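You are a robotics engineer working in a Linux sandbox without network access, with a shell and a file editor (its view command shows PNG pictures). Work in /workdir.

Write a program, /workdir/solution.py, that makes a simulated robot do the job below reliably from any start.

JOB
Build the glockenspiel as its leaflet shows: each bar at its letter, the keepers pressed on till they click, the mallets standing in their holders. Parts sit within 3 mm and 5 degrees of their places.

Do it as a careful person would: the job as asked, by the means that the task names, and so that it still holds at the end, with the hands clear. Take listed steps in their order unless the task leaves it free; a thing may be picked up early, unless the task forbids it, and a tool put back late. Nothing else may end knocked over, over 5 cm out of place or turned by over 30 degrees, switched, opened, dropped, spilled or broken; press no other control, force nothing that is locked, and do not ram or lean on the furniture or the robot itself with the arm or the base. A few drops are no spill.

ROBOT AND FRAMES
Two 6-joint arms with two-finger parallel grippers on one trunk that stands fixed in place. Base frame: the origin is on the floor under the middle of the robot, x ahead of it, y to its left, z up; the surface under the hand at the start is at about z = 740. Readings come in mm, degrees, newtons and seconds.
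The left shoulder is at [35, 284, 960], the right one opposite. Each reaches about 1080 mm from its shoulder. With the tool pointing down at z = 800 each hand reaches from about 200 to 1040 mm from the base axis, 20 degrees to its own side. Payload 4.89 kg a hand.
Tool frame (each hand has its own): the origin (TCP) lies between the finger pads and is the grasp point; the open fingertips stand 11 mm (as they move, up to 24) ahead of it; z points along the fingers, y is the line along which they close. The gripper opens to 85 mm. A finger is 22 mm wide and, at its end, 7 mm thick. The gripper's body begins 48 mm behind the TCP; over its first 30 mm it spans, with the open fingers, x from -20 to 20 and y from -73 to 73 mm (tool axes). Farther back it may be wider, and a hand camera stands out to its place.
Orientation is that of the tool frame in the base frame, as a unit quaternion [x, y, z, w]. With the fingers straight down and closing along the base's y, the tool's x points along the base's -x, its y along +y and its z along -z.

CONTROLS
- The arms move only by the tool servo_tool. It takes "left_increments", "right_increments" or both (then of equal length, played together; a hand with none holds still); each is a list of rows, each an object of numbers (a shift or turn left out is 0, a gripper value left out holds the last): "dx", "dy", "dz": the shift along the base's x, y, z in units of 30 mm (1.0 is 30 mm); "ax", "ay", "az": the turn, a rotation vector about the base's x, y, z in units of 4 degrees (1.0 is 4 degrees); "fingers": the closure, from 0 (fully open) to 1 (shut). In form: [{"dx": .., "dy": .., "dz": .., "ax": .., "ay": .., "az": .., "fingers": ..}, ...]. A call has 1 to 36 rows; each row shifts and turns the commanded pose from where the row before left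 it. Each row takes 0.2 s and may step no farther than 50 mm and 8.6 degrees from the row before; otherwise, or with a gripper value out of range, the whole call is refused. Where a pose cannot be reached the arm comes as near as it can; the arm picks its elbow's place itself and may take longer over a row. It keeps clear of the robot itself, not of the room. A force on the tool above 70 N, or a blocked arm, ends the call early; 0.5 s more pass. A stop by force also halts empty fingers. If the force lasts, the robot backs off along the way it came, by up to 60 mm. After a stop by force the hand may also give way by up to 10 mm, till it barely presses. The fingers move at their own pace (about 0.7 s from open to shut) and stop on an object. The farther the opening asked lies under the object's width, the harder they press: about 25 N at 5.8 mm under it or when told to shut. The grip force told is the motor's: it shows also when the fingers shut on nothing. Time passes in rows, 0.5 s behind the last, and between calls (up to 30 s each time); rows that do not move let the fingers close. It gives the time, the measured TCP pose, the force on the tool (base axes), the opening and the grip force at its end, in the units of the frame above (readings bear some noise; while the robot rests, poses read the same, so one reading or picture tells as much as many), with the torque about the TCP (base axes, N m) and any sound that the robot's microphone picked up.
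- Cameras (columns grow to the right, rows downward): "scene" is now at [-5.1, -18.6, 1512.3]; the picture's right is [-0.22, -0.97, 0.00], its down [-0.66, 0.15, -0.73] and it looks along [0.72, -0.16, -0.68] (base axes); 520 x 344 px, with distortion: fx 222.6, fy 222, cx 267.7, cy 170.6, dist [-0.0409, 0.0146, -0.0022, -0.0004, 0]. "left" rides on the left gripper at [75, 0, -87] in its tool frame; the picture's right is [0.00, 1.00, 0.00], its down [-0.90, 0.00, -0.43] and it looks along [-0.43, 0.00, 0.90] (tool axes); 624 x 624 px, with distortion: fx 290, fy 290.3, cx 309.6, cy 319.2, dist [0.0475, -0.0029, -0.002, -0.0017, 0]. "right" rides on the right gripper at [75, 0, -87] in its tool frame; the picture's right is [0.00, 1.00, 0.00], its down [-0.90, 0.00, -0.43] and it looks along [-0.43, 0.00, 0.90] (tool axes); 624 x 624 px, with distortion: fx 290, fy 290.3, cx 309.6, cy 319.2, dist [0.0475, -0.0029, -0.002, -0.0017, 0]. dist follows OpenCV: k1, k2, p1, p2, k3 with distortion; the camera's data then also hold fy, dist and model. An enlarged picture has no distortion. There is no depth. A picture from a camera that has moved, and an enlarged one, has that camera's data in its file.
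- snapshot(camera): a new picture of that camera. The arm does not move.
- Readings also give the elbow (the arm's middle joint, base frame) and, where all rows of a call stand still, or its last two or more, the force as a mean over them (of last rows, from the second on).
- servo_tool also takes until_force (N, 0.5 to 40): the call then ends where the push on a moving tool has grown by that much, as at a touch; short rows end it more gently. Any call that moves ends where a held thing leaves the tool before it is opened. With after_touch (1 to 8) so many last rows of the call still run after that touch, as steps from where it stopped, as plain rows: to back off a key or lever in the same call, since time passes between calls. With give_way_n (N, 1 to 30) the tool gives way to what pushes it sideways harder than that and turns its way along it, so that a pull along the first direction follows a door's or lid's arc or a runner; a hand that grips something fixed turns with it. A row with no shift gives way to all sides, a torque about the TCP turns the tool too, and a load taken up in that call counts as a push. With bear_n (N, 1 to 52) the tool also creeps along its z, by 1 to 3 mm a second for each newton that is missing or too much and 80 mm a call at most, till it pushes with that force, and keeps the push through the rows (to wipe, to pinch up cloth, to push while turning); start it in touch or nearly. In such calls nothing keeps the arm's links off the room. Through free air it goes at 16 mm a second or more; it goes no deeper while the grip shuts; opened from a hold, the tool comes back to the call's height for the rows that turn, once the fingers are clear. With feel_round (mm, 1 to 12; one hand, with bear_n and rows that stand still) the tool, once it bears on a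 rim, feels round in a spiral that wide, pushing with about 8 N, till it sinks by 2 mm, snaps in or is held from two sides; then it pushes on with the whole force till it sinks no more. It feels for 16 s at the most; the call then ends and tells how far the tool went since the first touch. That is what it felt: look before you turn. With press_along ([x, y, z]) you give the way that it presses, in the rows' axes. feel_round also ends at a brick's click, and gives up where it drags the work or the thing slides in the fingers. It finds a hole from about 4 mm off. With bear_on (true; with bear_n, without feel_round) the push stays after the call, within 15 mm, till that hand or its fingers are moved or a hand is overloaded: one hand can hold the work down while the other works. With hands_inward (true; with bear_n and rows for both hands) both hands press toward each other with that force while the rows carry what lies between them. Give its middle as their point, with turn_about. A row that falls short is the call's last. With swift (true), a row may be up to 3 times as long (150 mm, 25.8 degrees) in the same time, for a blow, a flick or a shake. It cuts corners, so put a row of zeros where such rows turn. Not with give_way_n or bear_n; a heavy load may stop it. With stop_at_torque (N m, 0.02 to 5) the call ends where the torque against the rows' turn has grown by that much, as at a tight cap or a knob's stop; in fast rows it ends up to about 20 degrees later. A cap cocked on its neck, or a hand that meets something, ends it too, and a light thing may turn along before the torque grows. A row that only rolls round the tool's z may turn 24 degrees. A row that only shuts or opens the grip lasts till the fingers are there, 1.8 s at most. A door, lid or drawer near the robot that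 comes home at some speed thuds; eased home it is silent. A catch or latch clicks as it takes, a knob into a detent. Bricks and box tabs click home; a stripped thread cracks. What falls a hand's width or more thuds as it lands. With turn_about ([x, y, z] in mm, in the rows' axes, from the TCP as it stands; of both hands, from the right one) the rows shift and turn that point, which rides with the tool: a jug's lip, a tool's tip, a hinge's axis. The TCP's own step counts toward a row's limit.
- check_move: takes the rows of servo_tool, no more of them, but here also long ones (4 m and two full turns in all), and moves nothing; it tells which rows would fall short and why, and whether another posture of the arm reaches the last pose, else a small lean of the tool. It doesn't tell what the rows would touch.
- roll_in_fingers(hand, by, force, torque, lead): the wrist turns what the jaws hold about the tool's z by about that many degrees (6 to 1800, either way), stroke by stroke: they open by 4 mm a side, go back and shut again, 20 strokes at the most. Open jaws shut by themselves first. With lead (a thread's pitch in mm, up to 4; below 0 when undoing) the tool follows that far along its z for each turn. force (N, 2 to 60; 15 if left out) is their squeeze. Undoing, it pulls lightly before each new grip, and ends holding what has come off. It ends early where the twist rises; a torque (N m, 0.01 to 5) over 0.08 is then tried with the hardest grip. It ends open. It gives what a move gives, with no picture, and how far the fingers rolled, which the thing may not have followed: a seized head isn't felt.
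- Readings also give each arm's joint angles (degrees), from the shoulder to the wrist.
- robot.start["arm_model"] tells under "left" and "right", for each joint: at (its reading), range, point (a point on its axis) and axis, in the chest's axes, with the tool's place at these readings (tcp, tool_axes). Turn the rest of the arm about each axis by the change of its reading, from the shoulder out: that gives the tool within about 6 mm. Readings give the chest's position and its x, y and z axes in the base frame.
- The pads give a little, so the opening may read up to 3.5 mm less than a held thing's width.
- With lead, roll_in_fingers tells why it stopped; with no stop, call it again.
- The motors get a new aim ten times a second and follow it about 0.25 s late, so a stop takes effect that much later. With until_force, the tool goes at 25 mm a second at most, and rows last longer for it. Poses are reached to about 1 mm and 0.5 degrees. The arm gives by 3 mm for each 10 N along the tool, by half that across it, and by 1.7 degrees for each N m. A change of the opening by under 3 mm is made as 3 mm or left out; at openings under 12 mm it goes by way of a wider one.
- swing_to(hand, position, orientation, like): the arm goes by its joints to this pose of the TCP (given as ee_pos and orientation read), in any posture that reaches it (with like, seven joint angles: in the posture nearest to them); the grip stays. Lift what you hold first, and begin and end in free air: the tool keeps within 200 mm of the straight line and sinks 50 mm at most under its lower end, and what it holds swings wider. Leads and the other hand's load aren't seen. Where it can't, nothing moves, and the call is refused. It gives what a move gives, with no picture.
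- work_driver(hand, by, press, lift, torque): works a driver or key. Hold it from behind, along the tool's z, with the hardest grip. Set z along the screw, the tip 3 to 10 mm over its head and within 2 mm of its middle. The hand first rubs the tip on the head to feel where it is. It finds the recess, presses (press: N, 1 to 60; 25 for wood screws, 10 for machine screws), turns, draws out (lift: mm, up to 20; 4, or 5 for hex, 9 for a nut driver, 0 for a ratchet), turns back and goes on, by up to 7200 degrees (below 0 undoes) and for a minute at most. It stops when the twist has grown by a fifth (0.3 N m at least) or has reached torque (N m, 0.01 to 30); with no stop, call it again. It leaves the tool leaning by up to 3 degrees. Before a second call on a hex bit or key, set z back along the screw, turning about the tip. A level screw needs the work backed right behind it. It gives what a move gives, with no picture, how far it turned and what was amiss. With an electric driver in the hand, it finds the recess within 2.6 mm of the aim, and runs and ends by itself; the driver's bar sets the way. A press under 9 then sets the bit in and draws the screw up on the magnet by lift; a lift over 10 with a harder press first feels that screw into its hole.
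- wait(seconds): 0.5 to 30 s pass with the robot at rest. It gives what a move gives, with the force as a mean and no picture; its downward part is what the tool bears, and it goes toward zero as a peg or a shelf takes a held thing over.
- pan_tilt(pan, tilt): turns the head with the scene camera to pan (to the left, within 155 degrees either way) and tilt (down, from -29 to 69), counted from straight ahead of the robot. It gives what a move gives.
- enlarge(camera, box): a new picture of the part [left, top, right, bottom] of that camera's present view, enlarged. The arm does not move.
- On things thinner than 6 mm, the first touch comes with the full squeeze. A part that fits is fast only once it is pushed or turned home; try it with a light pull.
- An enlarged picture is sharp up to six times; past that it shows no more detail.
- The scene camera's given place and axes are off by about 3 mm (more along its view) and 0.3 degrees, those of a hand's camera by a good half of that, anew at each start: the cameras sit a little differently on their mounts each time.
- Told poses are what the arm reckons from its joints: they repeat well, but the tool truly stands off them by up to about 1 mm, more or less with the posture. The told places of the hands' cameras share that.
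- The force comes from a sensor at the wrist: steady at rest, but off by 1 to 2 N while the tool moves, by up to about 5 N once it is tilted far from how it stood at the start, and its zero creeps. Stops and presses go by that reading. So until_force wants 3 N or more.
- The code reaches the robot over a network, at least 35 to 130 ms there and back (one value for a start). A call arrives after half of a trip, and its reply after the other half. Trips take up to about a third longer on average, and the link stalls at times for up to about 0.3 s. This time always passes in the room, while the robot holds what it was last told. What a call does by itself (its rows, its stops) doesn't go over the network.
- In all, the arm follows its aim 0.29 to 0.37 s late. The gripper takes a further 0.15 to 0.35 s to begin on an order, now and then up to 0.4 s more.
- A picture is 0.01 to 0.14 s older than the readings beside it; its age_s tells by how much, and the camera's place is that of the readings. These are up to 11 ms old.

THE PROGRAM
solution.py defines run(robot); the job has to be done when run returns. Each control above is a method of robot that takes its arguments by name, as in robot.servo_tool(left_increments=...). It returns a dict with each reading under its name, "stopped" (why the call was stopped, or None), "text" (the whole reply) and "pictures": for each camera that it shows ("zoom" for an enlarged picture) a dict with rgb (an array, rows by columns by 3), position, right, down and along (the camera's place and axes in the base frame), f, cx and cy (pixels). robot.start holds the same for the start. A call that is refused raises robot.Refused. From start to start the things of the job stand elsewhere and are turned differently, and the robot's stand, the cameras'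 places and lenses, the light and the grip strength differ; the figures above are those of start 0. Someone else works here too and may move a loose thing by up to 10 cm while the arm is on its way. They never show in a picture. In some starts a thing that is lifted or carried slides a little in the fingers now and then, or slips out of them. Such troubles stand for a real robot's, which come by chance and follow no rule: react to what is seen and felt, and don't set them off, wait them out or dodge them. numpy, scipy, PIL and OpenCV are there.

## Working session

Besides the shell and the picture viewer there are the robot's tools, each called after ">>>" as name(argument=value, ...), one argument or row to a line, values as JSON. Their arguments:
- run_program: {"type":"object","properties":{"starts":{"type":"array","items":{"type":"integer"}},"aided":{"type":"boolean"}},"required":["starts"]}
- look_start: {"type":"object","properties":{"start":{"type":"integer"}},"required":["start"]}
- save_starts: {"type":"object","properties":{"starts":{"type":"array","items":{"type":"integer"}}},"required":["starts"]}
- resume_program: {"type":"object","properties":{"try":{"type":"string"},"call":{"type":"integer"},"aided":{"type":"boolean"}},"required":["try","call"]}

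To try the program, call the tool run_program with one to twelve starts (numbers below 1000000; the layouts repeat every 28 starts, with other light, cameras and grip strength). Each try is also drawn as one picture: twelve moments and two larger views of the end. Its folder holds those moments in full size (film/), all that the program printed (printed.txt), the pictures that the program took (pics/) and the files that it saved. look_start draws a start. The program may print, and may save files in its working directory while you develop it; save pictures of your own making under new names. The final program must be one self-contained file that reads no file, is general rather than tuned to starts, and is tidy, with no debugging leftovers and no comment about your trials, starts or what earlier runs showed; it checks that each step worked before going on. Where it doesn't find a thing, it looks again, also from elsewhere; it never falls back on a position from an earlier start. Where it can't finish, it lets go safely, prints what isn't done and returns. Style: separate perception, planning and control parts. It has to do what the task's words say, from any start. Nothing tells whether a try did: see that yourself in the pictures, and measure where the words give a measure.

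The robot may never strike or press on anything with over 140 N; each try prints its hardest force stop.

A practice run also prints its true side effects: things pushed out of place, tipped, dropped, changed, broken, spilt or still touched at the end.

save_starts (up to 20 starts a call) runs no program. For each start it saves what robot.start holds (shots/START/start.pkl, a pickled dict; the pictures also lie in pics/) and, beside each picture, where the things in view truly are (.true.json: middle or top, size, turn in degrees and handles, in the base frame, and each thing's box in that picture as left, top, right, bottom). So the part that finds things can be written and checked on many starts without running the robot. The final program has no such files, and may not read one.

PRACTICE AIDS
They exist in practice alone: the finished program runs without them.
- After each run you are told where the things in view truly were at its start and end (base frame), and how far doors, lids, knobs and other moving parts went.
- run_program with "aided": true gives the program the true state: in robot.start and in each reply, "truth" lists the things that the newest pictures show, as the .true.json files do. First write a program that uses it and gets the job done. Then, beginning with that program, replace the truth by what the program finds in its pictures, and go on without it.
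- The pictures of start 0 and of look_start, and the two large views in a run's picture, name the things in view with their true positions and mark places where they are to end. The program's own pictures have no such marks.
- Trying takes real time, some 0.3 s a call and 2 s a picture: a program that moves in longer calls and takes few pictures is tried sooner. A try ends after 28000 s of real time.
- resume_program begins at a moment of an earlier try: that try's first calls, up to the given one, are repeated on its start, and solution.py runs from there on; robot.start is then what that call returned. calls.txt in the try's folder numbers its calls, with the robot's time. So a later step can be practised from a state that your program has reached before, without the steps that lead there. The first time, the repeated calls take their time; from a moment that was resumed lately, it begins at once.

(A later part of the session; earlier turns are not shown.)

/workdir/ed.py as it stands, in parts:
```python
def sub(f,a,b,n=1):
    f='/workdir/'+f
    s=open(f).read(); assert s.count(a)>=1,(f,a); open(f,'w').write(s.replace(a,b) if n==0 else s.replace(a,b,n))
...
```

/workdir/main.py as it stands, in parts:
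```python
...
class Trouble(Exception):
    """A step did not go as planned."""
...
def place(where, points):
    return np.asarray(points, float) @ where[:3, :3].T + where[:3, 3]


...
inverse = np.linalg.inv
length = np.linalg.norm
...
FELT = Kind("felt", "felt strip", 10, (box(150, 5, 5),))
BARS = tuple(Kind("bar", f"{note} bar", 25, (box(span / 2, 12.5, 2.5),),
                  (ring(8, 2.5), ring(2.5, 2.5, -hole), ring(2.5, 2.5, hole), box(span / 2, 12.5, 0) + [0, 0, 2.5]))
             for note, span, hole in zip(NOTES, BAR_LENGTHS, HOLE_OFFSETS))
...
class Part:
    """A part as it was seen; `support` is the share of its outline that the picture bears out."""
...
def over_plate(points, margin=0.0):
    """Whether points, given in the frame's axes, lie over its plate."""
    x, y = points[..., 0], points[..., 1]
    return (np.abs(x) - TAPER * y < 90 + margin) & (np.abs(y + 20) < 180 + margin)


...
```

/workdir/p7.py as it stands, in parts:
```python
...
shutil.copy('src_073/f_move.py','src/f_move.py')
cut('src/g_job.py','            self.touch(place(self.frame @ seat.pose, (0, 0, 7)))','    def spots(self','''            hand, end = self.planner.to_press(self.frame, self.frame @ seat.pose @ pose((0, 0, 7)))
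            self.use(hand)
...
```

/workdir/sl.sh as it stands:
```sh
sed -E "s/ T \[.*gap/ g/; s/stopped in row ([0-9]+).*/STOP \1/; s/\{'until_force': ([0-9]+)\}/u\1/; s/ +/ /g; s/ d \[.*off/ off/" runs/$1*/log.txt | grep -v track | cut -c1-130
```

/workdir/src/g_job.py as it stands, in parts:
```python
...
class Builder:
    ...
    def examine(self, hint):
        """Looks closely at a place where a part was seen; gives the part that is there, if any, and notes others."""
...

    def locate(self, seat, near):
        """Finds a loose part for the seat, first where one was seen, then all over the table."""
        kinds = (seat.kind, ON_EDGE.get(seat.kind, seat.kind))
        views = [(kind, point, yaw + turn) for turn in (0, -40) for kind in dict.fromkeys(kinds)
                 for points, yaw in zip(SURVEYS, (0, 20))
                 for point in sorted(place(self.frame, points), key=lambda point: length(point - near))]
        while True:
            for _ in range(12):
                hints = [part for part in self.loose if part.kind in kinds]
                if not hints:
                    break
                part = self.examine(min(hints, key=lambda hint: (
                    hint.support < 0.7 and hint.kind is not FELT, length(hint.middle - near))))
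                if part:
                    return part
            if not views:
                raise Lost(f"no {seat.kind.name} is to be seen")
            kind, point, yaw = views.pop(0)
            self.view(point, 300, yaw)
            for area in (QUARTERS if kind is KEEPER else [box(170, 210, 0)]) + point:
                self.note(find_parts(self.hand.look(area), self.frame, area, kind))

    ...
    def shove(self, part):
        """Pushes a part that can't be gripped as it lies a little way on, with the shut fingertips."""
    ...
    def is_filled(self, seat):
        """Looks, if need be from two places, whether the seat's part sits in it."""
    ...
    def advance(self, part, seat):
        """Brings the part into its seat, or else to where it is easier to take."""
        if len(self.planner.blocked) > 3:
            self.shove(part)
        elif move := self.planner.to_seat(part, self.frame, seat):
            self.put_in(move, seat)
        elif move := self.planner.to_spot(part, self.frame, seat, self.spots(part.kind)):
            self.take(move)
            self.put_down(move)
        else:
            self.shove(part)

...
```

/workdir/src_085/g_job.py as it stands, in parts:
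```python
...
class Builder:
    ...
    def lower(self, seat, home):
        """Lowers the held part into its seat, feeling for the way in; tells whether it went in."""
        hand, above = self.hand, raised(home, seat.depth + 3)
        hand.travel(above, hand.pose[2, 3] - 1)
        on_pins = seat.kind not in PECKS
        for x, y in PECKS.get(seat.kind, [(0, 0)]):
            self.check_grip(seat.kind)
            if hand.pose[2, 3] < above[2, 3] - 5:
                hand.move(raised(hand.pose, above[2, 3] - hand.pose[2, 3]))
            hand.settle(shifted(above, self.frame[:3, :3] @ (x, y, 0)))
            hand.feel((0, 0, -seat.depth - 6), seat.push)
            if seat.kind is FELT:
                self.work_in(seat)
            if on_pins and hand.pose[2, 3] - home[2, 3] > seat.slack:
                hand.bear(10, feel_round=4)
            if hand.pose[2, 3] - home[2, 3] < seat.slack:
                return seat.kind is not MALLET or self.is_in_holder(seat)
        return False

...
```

>>> resume_program(
  try="085_start151",
  call=59,
  aided=true,
)

```text
start 151: the program ran to its end; ended at 2914 s after 1848 calls; force stops 0; side effects: none; picture: runs/090_start151/film.png
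truly, at the start (base frame, mm): felt strip middle [813.0, -214.0, 753.0], turned -90.0 degrees; mallet middle [702.0, -193.0, 761.0], turned 0.0 degrees; felt strip middle [776.0, -214.0, 753.0], turned -90.0 degrees; mallet middle [737.0, -225.0, 761.0], turned 180.0 degrees; low c note bar middle [879.0, 73.0, 758.0], turned 0.0 degrees; d note bar middle [936.0, -501.0, 758.0], turned 0.0 degrees; e note bar middle [993.0, 73.0, 758.0], turned 0.0 degrees; f note bar middle [822.0, -501.0, 758.0], turned 0.0 degrees; g note bar middle [822.0, 73.0, 758.0], turned 0.0 degrees; a note bar middle [993.0, -501.0, 758.0], turned 0.0 degrees; b note bar middle [936.0, 73.0, 758.0], turned 0.0 degrees; high c note bar middle [879.0, -501.0, 758.0], turned 0.0 degrees; rubber keeper middle [737.0, -1.0, 755.0], turned 32.0 degrees; rubber keeper middle [780.0, -391.0, 755.0], turned 127.0 degrees; rubber keeper middle [718.0, 44.0, 755.0], turned -90.0 degrees; rubber keeper middle [718.0, -472.0, 755.0], turned -90.0 degrees
truly, at the end (base frame, mm): felt strip middle [985.0, -192.0, 785.0], turned -92.0 degrees; mallet middle [703.0, -193.0, 761.0], turned 0.0 degrees; felt strip middle [812.0, -214.0, 753.0], turned 92.0 degrees; mallet middle [738.0, -225.0, 761.0], turned 180.0 degrees; low c note bar middle [879.0, 73.0, 758.0], turned 0.0 degrees; d note bar middle [936.0, -501.0, 758.0], turned 0.0 degrees; e note bar middle [993.0, 73.0, 758.0], turned 0.0 degrees; f note bar middle [822.0, -501.0, 758.0], turned 0.0 degrees; g note bar middle [822.0, 73.0, 758.0], turned 0.0 degrees; a note bar middle [993.0, -501.0, 758.0], turned 0.0 degrees; b note bar middle [936.0, 73.0, 758.0], turned 0.0 degrees; high c note bar middle [879.0, -501.0, 758.0],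 turned 0.0 degrees; rubber keeper middle [737.0, -1.0, 755.0], turned 32.0 degrees; rubber keeper middle [718.0, -472.0, 755.0], turned -90.0 degrees; rubber keeper middle [758.0, 87.0, 755.0], turned -90.0 degrees; rubber keeper middle [719.0, 109.0, 755.0], turned -148.0 degrees
far felt strip: it does not go in
far felt strip: it does not go in
far felt strip: it does not go in
far felt strip: it does not go in
far felt strip: it does not go in
far felt strip: it does not go in
far felt strip: it does not go in
far felt strip: it does not go in
far felt strip: it does not go in
far felt strip: it does not go in
far felt strip: it does not go in
far felt strip: it does not go in
Not finished: the far felt strip could not be put in.
Not put in: far felt strip.
Not put in: near felt strip.
Not put in: low C bar.
Not put in: D bar.
Not put in: E bar.
Not put in: F bar.
Not put in: G bar.
Not put in: A bar.
Not put in: B bar.
Not put in: high C bar.
Not put in: keeper of low C.
Not put in: keeper of D.
Not put in: keeper of E.
Not put in: keeper of F.
Not put in: keeper of G.
Not put in: keeper of A.
Not put in: keeper of B.
Not put in: keeper of high C.
Not put in: far mallet.
Not put in: near mallet.
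```

```bash
cd /workdir && python3 - <<'EOF'
from ed import *
J='src/g_job.py'
sub(J,'''                part = self.examine(min(hints, key=lambda hint: (
                    hint.support < 0.7 and hint.kind is not FELT, length(hint.middle - near))))
''','''                part = self.examine(min(hints, key=lambda hint: (self.can_wait(hint), length(hint.middle - near))))
''')
sub(J,'''    def locate(self, seat, near):''','''    def can_wait(self, hint):
        """Doubtful sightings can wait; a felt on the frame can't, for it may block a channel."""
        if hint.kind is FELT:
            return not over_plate(place(inverse(self.frame), hint.middle))
        return hint.support < 0.7

    def locate(self, seat, near):''')
sub(J,'''        if len(self.planner.blocked) > 3:
            self.shove(part)
''','''        at_seat = length(part.middle - (self.frame @ seat.pose)[:3, 3]) < 8
        if at_seat and part.kind in (FELT, *BARS) and self.is_filled(seat):
            self.filled.append(seat)
        elif len(self.planner.blocked) > 3:
            self.shove(part)
''')
EOF
python3 mk.py && python3 lint.py; printf 'NSEATS=1\nTRIES=4\n' > e15.py; python3 mk.py e15.py 085_start151 59
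```

```text
1719 lines
[114.9]
```

>>> resume_program(
  try="085_start151",
  call=59,
  aided=true,
)

```text
start 151: the program ran to its end; ended at 1057 s after 615 calls; force stops 0; side effects: none; picture: runs/091_start151/film.png
truly, at the start (base frame, mm): felt strip middle [813.0, -214.0, 753.0], turned -90.0 degrees; mallet middle [702.0, -193.0, 761.0], turned 0.0 degrees; felt strip middle [776.0, -214.0, 753.0], turned -90.0 degrees; mallet middle [737.0, -225.0, 761.0], turned 180.0 degrees; low c note bar middle [879.0, 73.0, 758.0], turned 0.0 degrees; d note bar middle [936.0, -501.0, 758.0], turned 0.0 degrees; e note bar middle [993.0, 73.0, 758.0], turned 0.0 degrees; f note bar middle [822.0, -501.0, 758.0], turned 0.0 degrees; g note bar middle [822.0, 73.0, 758.0], turned 0.0 degrees; a note bar middle [993.0, -501.0, 758.0], turned 0.0 degrees; b note bar middle [936.0, 73.0, 758.0], turned 0.0 degrees; high c note bar middle [879.0, -501.0, 758.0], turned 0.0 degrees; rubber keeper middle [737.0, -1.0, 755.0], turned 32.0 degrees; rubber keeper middle [780.0, -391.0, 755.0], turned 127.0 degrees; rubber keeper middle [718.0, 44.0, 755.0], turned -90.0 degrees; rubber keeper middle [718.0, -472.0, 755.0], turned -90.0 degrees
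truly, at the end (base frame, mm): felt strip middle [986.0, -235.0, 787.0], turned -93.0 degrees; mallet middle [702.0, -193.0, 761.0], turned 0.0 degrees; felt strip middle [808.0, -214.0, 753.0], turned -90.0 degrees; mallet middle [737.0, -225.0, 761.0], turned 180.0 degrees; low c note bar middle [879.0, 73.0, 758.0], turned 0.0 degrees; d note bar middle [936.0, -501.0, 758.0], turned 0.0 degrees; e note bar middle [993.0, 73.0, 758.0], turned 0.0 degrees; f note bar middle [822.0, -501.0, 758.0], turned 0.0 degrees; g note bar middle [822.0, 73.0, 758.0], turned 0.0 degrees; a note bar middle [993.0, -501.0, 758.0], turned 0.0 degrees; b note bar middle [936.0, 73.0, 758.0], turned 0.0 degrees; high c note bar middle [879.0, -501.0, 758.0], turned 0.0 degrees; rubber keeper middle [737.0, -1.0, 755.0], turned 32.0 degrees; rubber keeper middle [718.0, 44.0, 755.0], turned -90.0 degrees; rubber keeper middle [758.0, 87.0, 755.0], turned -90.0 degrees; rubber keeper middle [719.0, 109.0, 755.0], turned -148.0 degrees
far felt strip: it does not go in
far felt strip: it does not go in
far felt strip: it does not go in
far felt strip: it does not go in
Not finished: the far felt strip could not be put in.
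Not put in: far felt strip.
Not put in: near felt strip.
Not put in: low C bar.
Not put in: D bar.
Not put in: E bar.
Not put in: F bar.
Not put in: G bar.
Not put in: A bar.
Not put in: B bar.
Not put in: high C bar.
Not put in: keeper of low C.
Not put in: keeper of D.
Not put in: keeper of E.
Not put in: keeper of F.
Not put in: keeper of G.
Not put in: keeper of A.
Not put in: keeper of B.
Not put in: keeper of high C.
Not put in: far mallet.
Not put in: near mallet.
```

```bash
cd /workdir && bash sl.sh 091 | grep -E "examine|take (l|r)|PRINT|sits|u4|u5" | head -40
```

```text
[65] examine felt strip [-164.59 -17.1 -8.78] s0.77 -> [-164.64 -18.28 -8.08 89.97 0. -0. ]
[65] take right cost 19 [-164.64 -18.28 -7.58 89.97 0. -0. ] -> [ 47.58 0.07 25.61 87.22 -0. -15. ]
[68] r 15 u5 [-164.47 -17.93 -7.29 89.9 0. 0.16] F [-0.4 0.1 0.9] g 17.2 0.0 
[79] r 10 u4 [ 48. 0.5 34.75 87.27 0.4 -14.39] F [-0.4 0.8 3.3] g 8.4 29.3 STOP 1
[80] r 6 u4 [ 47.12 5.24 34.73 87.25 0.32 -14.15] F [-0.4 -2.2 4.5] g 8.4 29.2 
[81] r 8 u4 [ 47.18 5.37 34.92 87.24 0.24 -14.06] F [-0.6 -0.1 2.4] g 8.4 29.5 STOP 5
[82] r 11 u4 [ 46.17 -3.7 34.84 87.23 0.15 -14.3 ] F [0.4 1.6 3.4] g 8.4 30.4 
[83] r 8 u4 [ 46.57 -4.5 34.94 87.15 0.14 -14.31] F [0.1 0. 2.5] g 8.4 30.2 STOP 5
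[84] r 6 u4 [ 47.14 -0.04 34.83 87.08 0.22 -14.23] F [-1.2 -1.1 3. ] g 8.4 29.9 
[85] r 8 u4 [ 46.94 0.53 34.63 87.06 0.05 -14.22] F [-0.5 0.4 2.5] g 8.4 29.9 STOP 5
[86] r 3 u4 [ 45.84 0.8 34.96 87.23 0.15 -14.46] F [ 0.6 -0.6 1.9] g 8.4 29.6 STOP 3
[87] r 8 u4 [ 45.85 0.81 34.71 87.23 0.16 -13.98] F [ 0. -0.6 2.3] g 8.4 29.9 STOP 4
[92] r 10 u4 [ 51.07 -0.07 34.99 87.34 0.32 -14.8 ] F [-0.4 0.2 3.1] g 8.4 30.3 STOP 1
[93] r 6 u4 [ 50.98 4.8 34.99 87.31 0.15 -14.8 ] F [-0.2 -1.1 2.4] g 8.4 29.9 
[94] r 8 u4 [ 50.78 5.2 34.99 87.31 0.15 -14.8 ] F [ 0. -0.1 2.6] g 8.4 29.6 STOP 4
[95] r 11 u4 [ 50.96 -4.3 34.89 87.31 0.15 -14.8 ] F [-1.5 2.3 3.8] g 8.4 30.0 
[96] r 8 u4 [ 50.86 -4.91 34.89 87.23 0.14 -14.79] F [0. 0.3 3.4] g 8.4 29.5 STOP 5
[97] r 6 u4 [ 51.13 0.06 34.98 87.24 0.23 -14.71] F [-0.8 -1.1 3.1] g 8.4 29.5 
[98] r 8 u4 [ 50.97 0.5 34.99 87.31 0.15 -14.8 ] F [0.5 0.3 2.6] g 8.4 29.4 STOP 4
[99] r 3 u4 [ 48.4 0.47 34.9 87.32 0.23 -14.88] F [0.6 0.1 3.1] g 8.4 29.5 
[100] r 8 u4 [ 48.27 0.5 34.89 87.31 0.15 -14.8 ] F [-0.3 0.4 2.7] g 8.4 30.1 STOP 5
[105] r 10 u4 [ 46.57 0.3 34.89 87.31 0.15 -14.8 ] F [-0.3 0.6 3.5] g 8.4 30.2 STOP 4
[106] r 6 u4 [ 46.27 3.46 34.32 87.24 0.22 -15.05] F [1. 0.3 2.7] g 8.4 29.7 STOP 6
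[107] r 8 u4 [ 46.14 3.2 34.26 87.23 0.15 -14.46] F [ 0.2 -0.1 3.3] g 8.4 29.8 STOP 4
[108] r 11 u4 [ 46.21 2.4 34.68 87.31 0.16 -14.64] F [ 0.5 -1.6 2. ] g 8.4 29.7 STOP 4
[109] r 8 u4 [ 46.21 3.1 34.48 87.31 0.16 -14.64] F [ 0.6 -0.1 1.7] g 8.4 30.2 STOP 5
[110] r 6 u4 [ 46.48 5.27 34.67 87.24 0.23 -14.55] F [-0.2 -0.5 1.2] g 8.4 29.9 STOP 6
[111] r 8 u4 [ 46.54 5.27 34.58 87.33 0.24 -14.72] F [-0.4 -0.5 2.4] g 8.4 30.0 STOP 4
[112] r 3 u4 [ 46.28 5.3 34.69 87.31 0.15 -14.8 ] F [-0.7 -0.3 1.4] g 8.4 29.2 STOP 3
[113] r 8 u4 [ 46.18 5.21 34.34 87.4 0.18 -14.3 ] F [-0.7 0.3 2.2] g 8.4 30.3 STOP 4
[122] r 10 u4 [ 47.82 0.4 34.46 87.23 -0.02 -15.11] F [-1.2 0.5 4.2] g 8.4 29.8 STOP 5
[123] r 7 u4 [ 47.48 5.23 34.31 87.05 -0.12 -14.71] F [-0.7 -2.1 5. ] g 8.4 29.5 
[124] r 8 u4 [ 47.71 5.34 34.5 87.14 -0.1 -14.54] F [-1.8 -2.2 3.3] g 8.4 29.8 STOP 5
[125] r 12 u4 [ 47.51 2.84 34.6 87.22 -0.09 -14.55] F [-0.1 0. 1.3] g 8.4 29.6 STOP 7
[126] r 8 u4 [ 47.41 3.14 34.5 87.22 -0.09 -14.55] F [0. 1.2 2. ] g 8.4 29.7 STOP 5
[127] r 7 u4 [ 47.21 5.04 34.7 87.22 -0.09 -14.55] F [-0.4 -0.9 1.1] g 8.4 30.0 STOP 6
[128] r 8 u4 [ 47.21 5.04 34.6 87.22 -0.09 -14.55] F [ 0.1 -0.1 2.3] g 8.4 30.1 STOP 5
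[129] r 4 u4 [ 45.98 5.35 34.51 87.31 -0.08 -14.7 ] F [-0.5 0.2 0.6] g 8.4 29.5 STOP 4
[130] r 8 u4 [ 46.15 5.24 34.28 87.14 -0.1 -14.38] F [0. 0.5 1.3] g 8.4 30.3 STOP 4
[136] r 10 u4 [ 50.32 -0.61 34.81 87.13 0.47 -14.64] F [0.3 0.5 3.5] g 8.4 29.2 STOP 2
```

```bash
cd /workdir && python3 mk.py && python3 lint.py | tail -5 && wc -l solution.py && cat src/g_job.py
```

```text
1719 lines
1718 solution.py


# =============================================================================
# The job
# =============================================================================
TRIES = 12
CARRY_Z, OVER_MALLETS_Z, LANE_X = 62.0, 250.0, -145.0
OVERVIEWS = ((830, -160), (830, -380), (700, -250), (800, 0))
CALIBRATION_VIEWS = ((0, 0, 0), (80, 0, 0), (0, -32, 0), (0, -10, 25), (-60, -10, 0))
SURVEYS = (lattice((-165, -20), (-300, -20, 260)).reshape(-1, 3),
           lattice((-260, -90, 30), (-400, -160, 120, 360)).reshape(-1, 3))
QUARTERS = [box(85, 110, 0) + (x, y, 0) for x in (-85, 55) for y in (-95, 95)]
PECKS = {FELT: ((0, 0), (2, 0), (-2, 0)),
         MALLET: ((0, 0), (2, 0), (-2, 0), (0, 2), (0, -2), (2, 2), (-2, 2), (2, -2), (-2, -2))}
LETTER_ROW = box(18, 148, 0) + LETTERS.mean(0)


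class Builder:
    """Finds each part, brings it to its seat and checks it there."""

    def __init__(self, robot):
        self.microphone = Microphone()
        self.hands = {side: Hand(robot, side, self.microphone) for side in ("right", "left")}
        self.hand = self.hands["right"]
        self.frame = pose((0, 0, ROUGH_TABLE_HEIGHT - TABLE_Z))
        self.loose, self.rack_slots, self.filled = [], [], []
        self.planner = Planner(list(self.hands.values()), self.loose, self.filled)
        self.held = None

    # ---- getting about ----
    def level(self, z):
        return self.frame[2, 3] + z

    def clear_height(self):
        return self.level(OVER_MALLETS_Z if self.planner.balls else CARRY_Z + 10)

    def park(self, hand):
        hand.travel(pose((480, 480 * np.sign(hand.reach.base[1]), 1020)), self.clear_height() + 40, gap=0)

    def use(self, hand):
        if hand is not self.hand:
            self.park(self.hand)
            self.hand = hand

    def view(self, point, distance, yaw=0.0):
        """Brings a camera over the point; the hand in use does it unless the other has to lean much less."""
        if length((point - self.frame[:3, 3])[:2]) < 330:
            distance = max(distance, self.clear_height() + 111 - point[2])
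        views = {hand: viewpoint(hand.reach, point, distance, yaw) for hand in self.hands.values()}
        self.use(min(views, key=lambda hand: tilt(views[hand]) + 10 * (hand is not self.hand)))
        self.hand.travel(views[self.hand], self.clear_height())

    # ---- the frame ----
    def find_frame(self):
        """Seeks the frame from several places; tells whether it was found."""
        for x, y in OVERVIEWS:
            point = np.array([x, y * -np.sign(self.hand.reach.base[1]), self.level(0)])
            self.hand.travel(viewpoint(self.hand.reach, point, 390 if self.planner.balls else 340), self.clear_height())
            frame = search_frame(self.hand.look(box(400, 400, 0) + point), self.level(0))
            if frame is not None:
                self.frame = frame
                return True
        return False

    def calibrate_camera(self, hand):
        """Looks at the letters from several sides, for the camera's mounting, its colours and the frame's height."""
        self.use(hand)
        side = np.sign(hand.reach.base[1])
        point, pictures = place(self.frame, (-80, 40 * side, 0)), []
        for yaw, pitch, roll in CALIBRATION_VIEWS:
            hand.move(viewpoint(hand.reach, point, 210, yaw, pitch, -side * roll))
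            pictures.append(hand.look(place(self.frame, LETTER_ROW)))
        hand.mount, self.frame = calibrate(pictures, self.frame)
        hand.gains = colour_gains(pictures[0], self.frame)

    def track(self):
        """Takes the frame's pose anew from its letters; tells whether they showed."""
        frame = track_frame(self.hand.look(place(self.frame, LETTER_ROW)), self.frame)
        if frame is not None:
            self.frame = frame
        return frame is not None

    def check_frame(self):
        """Looks whether the frame stands where it did, and seeks it if not."""
        for _ in range(2):
            self.view(place(self.frame, LETTERS.mean(0)), 260)
            if self.track() or not self.find_frame():
                return

    # ---- finding parts ----
    def is_seated(self, part):
        """Whether this is one of the parts that are already in."""
        seats = [self.frame @ seat.pose for seat in self.filled if seat.kind.family == part.kind.family]
        return any(length(part.picture.at_height(part.middle, seat[2, 3]) - seat[:3, 3]) < 12
                   and (part.kind not in BARS or abs(part.pose[:3, 0] @ seat[:3, 0]) > 0.99) for seat in seats)

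    def note(self, parts):
        """Adds these to the loose parts, in place of poorer sightings of the same ones."""
        for part in parts:
            known = [other for other in self.loose
                     if other.kind.family == part.kind.family and length((other.middle - part.middle)[:2]) < 10]
            if not self.is_seated(part) and all(part.support > other.support - 0.1 for other in known):
                self.loose[:] = [other for other in self.loose if other not in known] + [part]

    def look_from_side(self, bar):
        """Looks at a bar on its edge from the robot's side of it, for its true height and for its face."""
        where = bar.pose @ pose(yaw=180 * (bar.pose[0, 1] > 0))
        heading = angles(where)[0]
        self.view(place(pose(bar.middle, heading), (0, 130, 0)), 200, (heading + 90) % 180 - 90)
        return fit_from_side(self.hand.look(bar.surroundings(25)), bar.kind, where)

    def examine(self, hint):
        """Looks closely at a place where a part was seen; gives the part that is there, if any, and notes others."""
        self.loose.remove(hint)
        self.view(hint.middle, 170 + 0.45 * hint.kind.size)
        area = hint.surroundings(50 if hint.kind.family == "edge" else 25)
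        parts = find_parts(self.hand.look(area), self.frame, area, hint.kind)
        self.note(parts)
        parts = [part for part in parts if part in self.loose and part.kind is hint.kind]
        part = min(parts, key=lambda part: length(part.middle - hint.middle), default=None)
        if part is None or part.kind is FELT and length((part.middle - hint.middle)[:2]) > 12:
            return None
        self.loose.remove(part)
        if part.kind.family == "edge":
            return self.look_from_side(part)
        part = grounded(part, self.frame[2, 3])
        if part.kind is KEEPER and tilt(part.pose) < 45 and shows_hole(part):
            part.pose = part.pose @ pose(pitch=180)
        return part

    def can_wait(self, hint):
        """Doubtful sightings can wait; a felt on the frame can't, for it may block a channel."""
        if hint.kind is FELT:
            return not over_plate(place(inverse(self.frame), hint.middle))
        return hint.support < 0.7

    def locate(self, seat, near):
        """Finds a loose part for the seat, first where one was seen, then all over the table."""
        kinds = (seat.kind, ON_EDGE.get(seat.kind, seat.kind))
        views = [(kind, point, yaw + turn) for turn in (0, -40) for kind in dict.fromkeys(kinds)
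                 for points, yaw in zip(SURVEYS, (0, 20))
                 for point in sorted(place(self.frame, points), key=lambda point: length(point - near))]
        while True:
            for _ in range(12):
                hints = [part for part in self.loose if part.kind in kinds]
                if not hints:
                    break
                part = self.examine(min(hints, key=lambda hint: (self.can_wait(hint), length(hint.middle - near))))
                if part:
                    return part
            if not views:
                raise Lost(f"no {seat.kind.name} is to be seen")
            kind, point, yaw = views.pop(0)
            self.view(point, 300, yaw)
            for area in (QUARTERS if kind is KEEPER else [box(170, 210, 0)]) + point:
                self.note(find_parts(self.hand.look(area), self.frame, area, kind))

    # ---- handling parts ----
    def take(self, move):
        """Looks at the part once more from close by, grips it and lifts it a little."""
        hand, kind = move.hand, move.kind
        self.loose.append(Part(kind, move.start))
        self.use(hand)
        hand.travel(move.start @ move.hold @ pose((0, 0, 30)), self.clear_height(), gap=kind.width + PLAY)
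        level = np.abs(move.start[2, :3])
        picture = hand.look(Part(kind, move.start).surroundings(8))
        spread = np.r_[1.5 - 1.2 * level, 0.1 + 1.0 * level] * (0.02 if kind is FELT else 1, 1, 1, 1, 1, 1)
        part = fit_part(picture, kind, move.start, spread, 3.0)
        if part.support <= 0.33 * share_in_view(part):
            raise Trouble(f"the {kind.name} is no longer where it was")
        grip = part.pose @ move.hold
        hand.settle(grip @ pose((0, 0, 30)))
        unloaded = hand.force[2]
        self.planner.blocked.append(grip)
        if hand.feel(grip[:3, 3] - hand.pose[:3, 3], 5, step=2) > np.clip(move.slack, 1.5, 4):
            raise Trouble(f"something is in the way of the fingers at the {kind.name}")
        if not hand.reading["stopped"]:
            hand.settle(grip)
        hand.set_gap(0)
        if not hand.holds(kind):
            raise Trouble(f"the fingers missed the {kind.name}")
        grip = hand.pose
        hand.feel((0, 0, 16), 12, step=4)
        if unloaded - hand.force[2] > 4.5:
            hand.move(grip)
            raise Trouble(f"the {kind.name} does not come along")
        self.loose.pop()
        self.planner.blocked.clear()
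        self.planner.shoves.clear()
        move.hold = inverse(part.pose) @ grip
        move.hold[1, 3] = 0
        self.held = move
        self.check_grip(kind)
        if kind in BARS and abs(part.foot - self.level(RACK_Z)) < 2:
            self.rack_slots.append(part.pose)

    def carry(self, move, end):
        """Brings the held part to `end`, or as far over it as its way calls for; its lowest point keeps one level."""
        hand, kind = move.hand, move.kind
        level = max(self.level(carry_height(move, self.frame, hand.pose, end @ move.hold)), Part(kind, end).foot)

        def levelled(where):
            return resting(kind, where @ inverse(move.hold), level) @ move.hold

        start = levelled(hand.pose)
        hand.follow([*glide(hand.pose, start), *map(levelled, glide(start, levelled(end @ move.hold)))])
        self.check_grip(kind)

    def line_up(self, move, end):
        """Brings the held part low over the mat to before the frame: a mallet as it lies, the others to their seats."""
        now = inverse(self.frame) @ move.hand.pose @ inverse(move.hold)
        if move.kind is FELT or over_plate(now[:3, 3]):
            return
        if move.kind is MALLET or now[0, 3] > LANE_X + 30:
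            self.carry(move, self.frame @ shifted(now, (LANE_X - now[0, 3], 0, 0)))
        if move.kind is not MALLET:
            self.carry(move, self.frame @ shifted(end, (LANE_X - end[0, 3], 0, 0)))

    def check_grip(self, kind):
        if not self.hand.holds(kind):
            raise Trouble(f"the {kind.name} slipped out of the fingers")

    def measure_hold(self, move):
        """Sees how the part now sits in the fingers."""
        hand = move.hand
        guess = Part(move.kind, hand.pose @ inverse(move.hold))
        part = fit_held(hand.look(guess.surroundings(8)), move.kind, guess.pose, hand.gap)
        move.hold = inverse(part.pose) @ hand.pose

    def sight(self, move, end):
        """Holds the part where the camera also shows the frame's letters, and measures both."""
        hand = move.hand
        camera = (end @ move.hold @ hand.camera_in_hand)[:3, 3]
        places = [resting(move.kind, self.frame @ shifted(end, (-back, 0, 0)), self.level(CARRY_Z))
                  for back in np.arange(0, 141, 20) + max(camera[0] + 112, 0)]
        letters = place(self.frame, LETTERS)
        places.sort(key=lambda over: hand.would_show(shifted(over @ move.hold, (10, 0, 0)), letters).sum() < 4)
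        for over in (*places[:3], shifted(places[0], -end[1, 3] * self.frame[:3, 1]), places[3]):
            self.carry(move, over)
            if self.track():
                return self.stand_mallet(move, end) if move.kind is MALLET else self.measure_hold(move)
        raise Trouble("the frame's letters do not show")

    def measure_end(self, move, guess, margin):
        """Sees where the held mallet's lower end is."""
        part = fit_mallet_end(move.hand.look(Part(MALLET_FOOT, guess).surroundings(margin)), guess)
        if part.support < 0.4:
            raise Trouble("the mallet's end does not show")
        move.hold = inverse(part.pose) @ move.hand.pose

    def stand_mallet(self, move, end):
        """Stands the mallet on the plate before the holders, and measures where its end is."""
        hand = move.hand
        self.measure_end(move, hand.pose @ inverse(move.hold), 45)
        self.carry(move, self.frame @ shifted(end, (-60 - end[0, 3], 0, 0)))
        hand.move(raised(hand.pose, 25 - CARRY_Z))
        if not 4 < hand.feel((0, 0, -40), 3, step=1.5) < 26:
            raise Trouble("the mallet does not meet the plate")
        self.track()
        self.measure_end(move, resting(MALLET, hand.pose @ inverse(move.hold), self.level(0)), 20)
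        hand.move(raised(hand.pose, HOLDER_Z + 12))

    def lower(self, seat, home):
        """Lowers the held part into its seat, feeling for the way in; tells whether it went in."""
        hand, above = self.hand, raised(home, seat.depth + 3)
        hand.travel(above, hand.pose[2, 3] - 1)
        on_pins = seat.kind not in PECKS
        for x, y in PECKS.get(seat.kind, [(0, 0)]):
            self.check_grip(seat.kind)
            if hand.pose[2, 3] < above[2, 3] - 5:
                hand.move(raised(hand.pose, above[2, 3] - hand.pose[2, 3]))
            hand.settle(shifted(above, self.frame[:3, :3] @ (x, y, 0)))
            hand.feel((0, 0, -seat.depth - 6), seat.push)
            fits = seat.kind is not FELT or self.work_in(seat)
            if on_pins and hand.pose[2, 3] - home[2, 3] > seat.slack:
                hand.bear(10, feel_round=4)
            if hand.pose[2, 3] - home[2, 3] < seat.slack:
                return self.is_in_holder(seat) if seat.kind is MALLET else fits
        return False

    def work_in(self, seat):
        """Slides the felt to its channel's ends and near wall, off any rim; tells whether an end stopped it."""
        along, left = (self.frame @ seat.pose)[:3, 0], []
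        for way in (6 * along, -11 * along, 6 * along, -3 * self.frame[:3, 0]):
            left.append(self.hand.feel(way, 4))
            self.hand.feel((0, 0, -8), 4)
        return max(left[1:3]) > 1.5

    def is_in_holder(self, seat):
        holder = self.frame @ raised(seat.pose, MALLET_END)
        return holds_shaft(self.hand.look(place(holder, box(20, 20, 0) + (0, 0, HOLDER_Z))), holder)

    def insert(self, move, seat):
        """Puts the held part into its seat and lets go; a keeper is pressed till it clicks."""
        end = inverse(self.frame) @ move.end
        self.line_up(move, end)
        for _ in range(3):
            self.sight(move, end)
            if self.lower(seat, self.frame @ end @ move.hold):
                break
        else:
            raise Trouble("it does not go in")
        if seat.kind is MALLET:
            self.planner.balls.append(place(seat.pose, (0, 0, MALLET_HEAD)))
        for force in (22, 30):
            if seat.kind is KEEPER and self.clicks_lacking() >= 0:
                self.hand.bear(force)
        self.release(seat.kind)

    def keepers(self):
        return [seat for seat in self.filled if seat.kind is KEEPER]

    def clicks_lacking(self):
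        return len(self.keepers()) - self.microphone.fast

    def secure_keepers(self):
        """Presses on the keepers with the shut fingertips, the newest first, till all have clicked and stay on."""
        for seat in itertools.islice(itertools.cycle(self.keepers()[::-1]), TRIES):
            if self.clicks_lacking() <= 0:
                return
            hand, end = self.planner.to_press(self.frame, self.frame @ seat.pose @ pose((0, 0, 7)))
            self.use(hand)
            hand.travel(raised(end, 12), self.clear_height(), gap=0)
            hand.settle(raised(end, 12))
            hand.feel((0, 0, -16), 5)
            hand.bear(35)
            hand.move(raised(hand.pose, 45))

    def shove(self, part):
        """Pushes a part that can't be gripped as it lies a little way on, with the shut fingertips."""
        hand, beside, way = self.planner.to_shove(part, self.frame)
        self.use(hand)
        hand.travel(raised(beside, 30), self.clear_height(), gap=0)
        hand.settle(raised(beside, 30))
        hand.feel((0, 0, -33), 4, step=1.5)
        hand.move(raised(hand.pose, 1.5))
        hand.feel(way, 4, step=2)
        hand.move(hand.pose @ pose((0, 0, 45)))
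        self.loose.append(Part(part.kind, shifted(part.pose, way / 2)))
        self.check_frame()

    def spots(self, kind):
        return free_spots(kind, self.frame, self.rack_slots, self.loose)

    def put_down(self, move):
        """Sets the held part down at the end of its transfer, by touch."""
        self.carry(move, move.end)
        self.measure_hold(move)
        home = move.end @ move.hold
        move.hand.move(raised(home, 15))
        move.hand.feel((0, 0, -19), 3, step=1.5)
        self.release(move.kind)
        self.loose.append(Part(move.kind, move.end))

    def release(self, kind):
        """Opens the fingers a little and backs off along them."""
        self.held = None
        self.hand.set_gap(max(kind.width, self.hand.gap) + (5 if kind in BARS else PLAY))
        self.hand.move(self.hand.pose @ pose((0, 0, 60 if kind is MALLET else 40)))

    def let_go(self):
        """After trouble: puts down what the hand still holds; what it has lost is to be sought before its like."""
        move, hand, self.held = self.held, self.hand, None
        if move and hand.holds(move.kind):
            ends = [move.start, *(end for spot in self.spots(move.kind) for end in twins(move.kind, spot))]
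            move.end = min(ends, key=lambda end: self.planner.strain(hand, self.frame, end @ move.hold))
            self.put_down(move)
            return
        if move:
            self.loose[:] = [part for part in self.loose if part.kind is not move.kind]
        if hand.squeezes:
            hand.set_gap(hand.gap + PLAY)
            hand.move(hand.pose @ pose((0, 0, 40)))

    # ---- seats ----
    def is_filled(self, seat):
        """Looks, if need be from two places, whether the seat's part sits in it."""
        for point, distance in checking_views(seat):
            self.view(place(self.frame, point), distance)
            self.track()
            due = Part(seat.kind, self.frame @ seat.pose)
            if sits(self.hand.look(due.surroundings(20 if seat.kind is MALLET else 10)), seat.kind, due.pose):
                return True
        return False

    def put_in(self, move, seat):
        """Takes the part and seats it; a click or a look has to bear that out."""
        self.take(move)
        self.insert(move, seat)
        if not (seat.kind is KEEPER and self.clicks_lacking() < 0 or self.is_filled(seat)):
            if seat.kind is MALLET:
                self.planner.balls.pop()
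            self.loose.append(Part(seat.kind, self.frame @ seat.pose))
            raise Trouble("it does not sit right")
        self.filled.append(seat)
        if seat.kind is KEEPER:
            self.secure_keepers()

    def advance(self, part, seat):
        """Brings the part into its seat, or else to where it is easier to take."""
        at_seat = length(part.middle - (self.frame @ seat.pose)[:3, 3]) < 8
        if at_seat and part.kind in (FELT, *BARS) and self.is_filled(seat):
            self.filled.append(seat)
        elif len(self.planner.blocked) > 3:
            self.shove(part)
        elif move := self.planner.to_seat(part, self.frame, seat):
            self.put_in(move, seat)
        elif move := self.planner.to_spot(part, self.frame, seat, self.spots(part.kind)):
            self.take(move)
            self.put_down(move)
        else:
            self.shove(part)

    def fill(self, seat):
        """Works at the seat till its part is in; after trouble, the frame and the part are sought anew."""
        near, upset = place(self.frame, seat.pose[:3, 3] * (0, 2, 0) + (-120, 0, 0)), False
        for _ in range(TRIES):
            try:
                if upset:
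                    self.let_go()
                    self.check_frame()
                self.advance(self.locate(seat, near), seat)
                upset = False
            except Trouble as trouble:
                print(f"{seat.name}: {trouble}")
                upset = True
            if seat in self.filled:
                return
            near = self.hand.pose[:3, 3]
        raise Trouble(f"the {seat.name} could not be put in")

    def ease_upright(self, head, lean):
        """Guides a leaning mallet's head to its place with the fingers loosely round it, so that it stands free."""
        hand, clear = self.hand, pose((0, 0, 30))
        around = leaning_back(hand.reach, head, pose((0, 0, -6), bearing(lean) % 180 - 90))
        hand.travel(shifted(around, lean) @ clear, self.clear_height(), gap=27)
        hand.settle(shifted(around, lean) @ clear)
        hand.move(shifted(around, lean), pace=10)
        hand.move(shifted(around, -0.2 * lean), pace=1.5)
        hand.settle(around)
        hand.move(around @ clear, pace=5)

    def straighten_mallets(self):
        """Looks at the mallets' heads, from two places by turns, and eases each mallet off the wall of its holder."""
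        for attempt, limit in enumerate(np.linspace(2.4, 4, TRIES)):
            self.hand.set_gap(0)
            self.view(place(self.frame, (-25, -115 + 15 * (attempt % 2), 100)), 260)
            self.track()
            heads = place(self.frame, self.planner.balls)
            picture = self.hand.look(np.vstack([box(35, 35, 0) + head for head in heads]))
            lean, head = max(((head_offset(picture, head), head) for head in heads), key=lambda pair: length(pair[0]))
            if length(lean) < limit:
                return
            if length(lean) < 18:
                self.ease_upright(head, lean)
        raise Trouble("a mallet does not stand upright")

    def prepare(self):
        self.park(self.hands["left"])
        self.hand.set_gap(0)
        if not self.find_frame():
            raise Lost("the frame is not to be seen")
        for side in ("left", "right"):
            self.calibrate_camera(self.hands[side])

    def build(self):
        self.prepare()
        for seat in SEATS:
            self.fill(seat)
        self.straighten_mallets()
        if self.clicks_lacking() > 0:
            raise Trouble("a keeper has not clicked")

    def withdraw(self):
        """Puts down anything still held, or failing that lets go of it, and takes the hand away from the work."""
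        for step in (self.let_go, self.let_go, partial(self.park, self.hand)):
            with suppress(Trouble):
                step()


def run(robot):
    builder = Builder(robot)
    try:
        builder.build()
        print("The glockenspiel is built.")
    except (Trouble, Lost) as trouble:
        print(f"Not finished: {trouble}.")
        for seat in SEATS:
            if seat not in builder.filled:
                print(f"Not put in: {seat.name}.")
    builder.withdraw()
```

```bash
cd /workdir && cat ed.py && cat e12.py && cat e15.py && cat mk.py && python3 - <<'E'
from ed import sub
sub('src/g_job.py','''        else:
            raise Trouble("it does not go in")
''','''        else:
            if seat.kind is FELT:
                self.loose.append(Part(FELT, self.frame @ seat.pose))
            raise Trouble("it does not go in")
''')
E
python3 mk.py && python3 lint.py | tail -3
```

```text
def sub(f,a,b,n=1):
    f='/workdir/'+f
    s=open(f).read(); assert s.count(a)>=1,(f,a); open(f,'w').write(s.replace(a,b) if n==0 else s.replace(a,b,n))
def cut(f,a,b,new=''):
    f='/workdir/'+f
    s=open(f).read(); i=s.index(a); j=s.index(b,i); open(f,'w').write(s[:i]+new+s[j:])
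import random
TRIES=2
SEATS=SEATS[:2]
Builder.straighten_mallets=lambda s: None
_mh=Builder.measure_hold
RND=[None]; DONE=set()
def mh(s,move):
    _mh(s,move)
    if RND[0] is None: RND[0]=random.Random(int(s.frame[0,3]*1000))
    if len(s.filled) not in DONE:
        DONE.add(len(s.filled))
        a,b=RND[0].choice((-3.5,-2,-2,0,2,2,3.5)),RND[0].choice((-1,1,1.5,2))
        w=move.end[:3,:3].T@(s.frame[:3,:3]@(b,a,0)); move.hold=pose(w)@move.hold; log('DEV along',a,'far',b)
Builder.measure_hold=mh
NSEATS=1
TRIES=4
import sys,glob,base64,re,pickle
parts=[open(f).read() for f in sorted(glob.glob('/workdir/src/[a-z]_*.py'))]
open('/workdir/main.py','w').write(''.join(parts))
if len(sys.argv)>1: parts.append('\n\n'+open('/workdir/dev.py').read())
if len(sys.argv)>2:
    table={}
    for run,call in zip(sys.argv[2::2],sys.argv[3::2]):
        call=int(call); d=f'/workdir/runs/{run}'
        sc=max(k for k in [int(f.split('_')[-1][:-4]) for f in glob.glob(f'{d}/state_*.pkl')] if k<=call)
        line=[l for l in open(f'{d}/calls.txt') if l.split() and l.split()[0]==str(call)][0]
        t=float(re.findall(r'[\d.]+',line)[-1]) if not re.search(r't ?=? ?([\d.]+)',line) else float(re.search(r't ?=? ?([\d.]+)',line)[1])
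        table[t]=(call,open(f'{d}/state_{sc}.pkl','rb').read(),open(f'{d}/start.pkl','rb').read())
    print(list(table))
    parts.append(f'''
import base64
TABLE=pickle.loads(base64.b64decode({base64.b64encode(pickle.dumps(table))!r}))
_run=run
def run(robot):
    global STATE,START
    CALLS[0],STATE,START=TABLE[min(TABLE,key=lambda t:abs(t-robot.start['t']))]; STATE=pickle.loads(STATE); START=pickle.loads(START)
    for v in START['pictures'].values(): v['rgb']=np.zeros((*v['rgb'].shape[:2],3),np.uint8)
    _run(robot)
_Hinit=Hand.__init__
def hinit(s,robot,side,m):
    now=robot.start; robot.start=START; _Hinit(s,robot,side,m); robot.start=now
    s.reading=robot.r.wait(seconds=0.5); CALLS[0]+=1
Hand.__init__=hinit
def prep(s):
    s.frame=STATE['frame']; s.loose[:]=[Part(KINDS[k],p,q) for k,p,q in STATE['loose']]; s.rack_slots=STATE['slots']; s.filled[:]=list(SEATS[:STATE['filled']]); s.planner.balls=[place(q.pose,(0,0,75)) for q in s.filled if q.kind is MALLET]
    s.hand=max(s.hands.values(),key=lambda h:h.pose[0,3])
    for k,h in s.hands.items(): h.mount,h.gains=STATE['cal'][k]
    s.microphone.fast=len(s.keepers())
    global SEATS_LEFT
    SEATS_LEFT=[globals().get('NSEATS',99)]
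Builder.prepare=prep
_fill=Builder.fill
def fill1(s,seat):
    if seat not in s.filled and SEATS_LEFT[0]>0: SEATS_LEFT[0]-=1; _fill(s,seat)
Builder.fill=fill1
_sm=Builder.straighten_mallets
Builder.straighten_mallets=lambda s: _sm(s) if len(s.filled)==len(SEATS) else None
''')
if len(sys.argv)>1: parts.append(open(sys.argv[1]).read())
open('/workdir/solution.py','w').write(''.join(parts))
1721 lines
```

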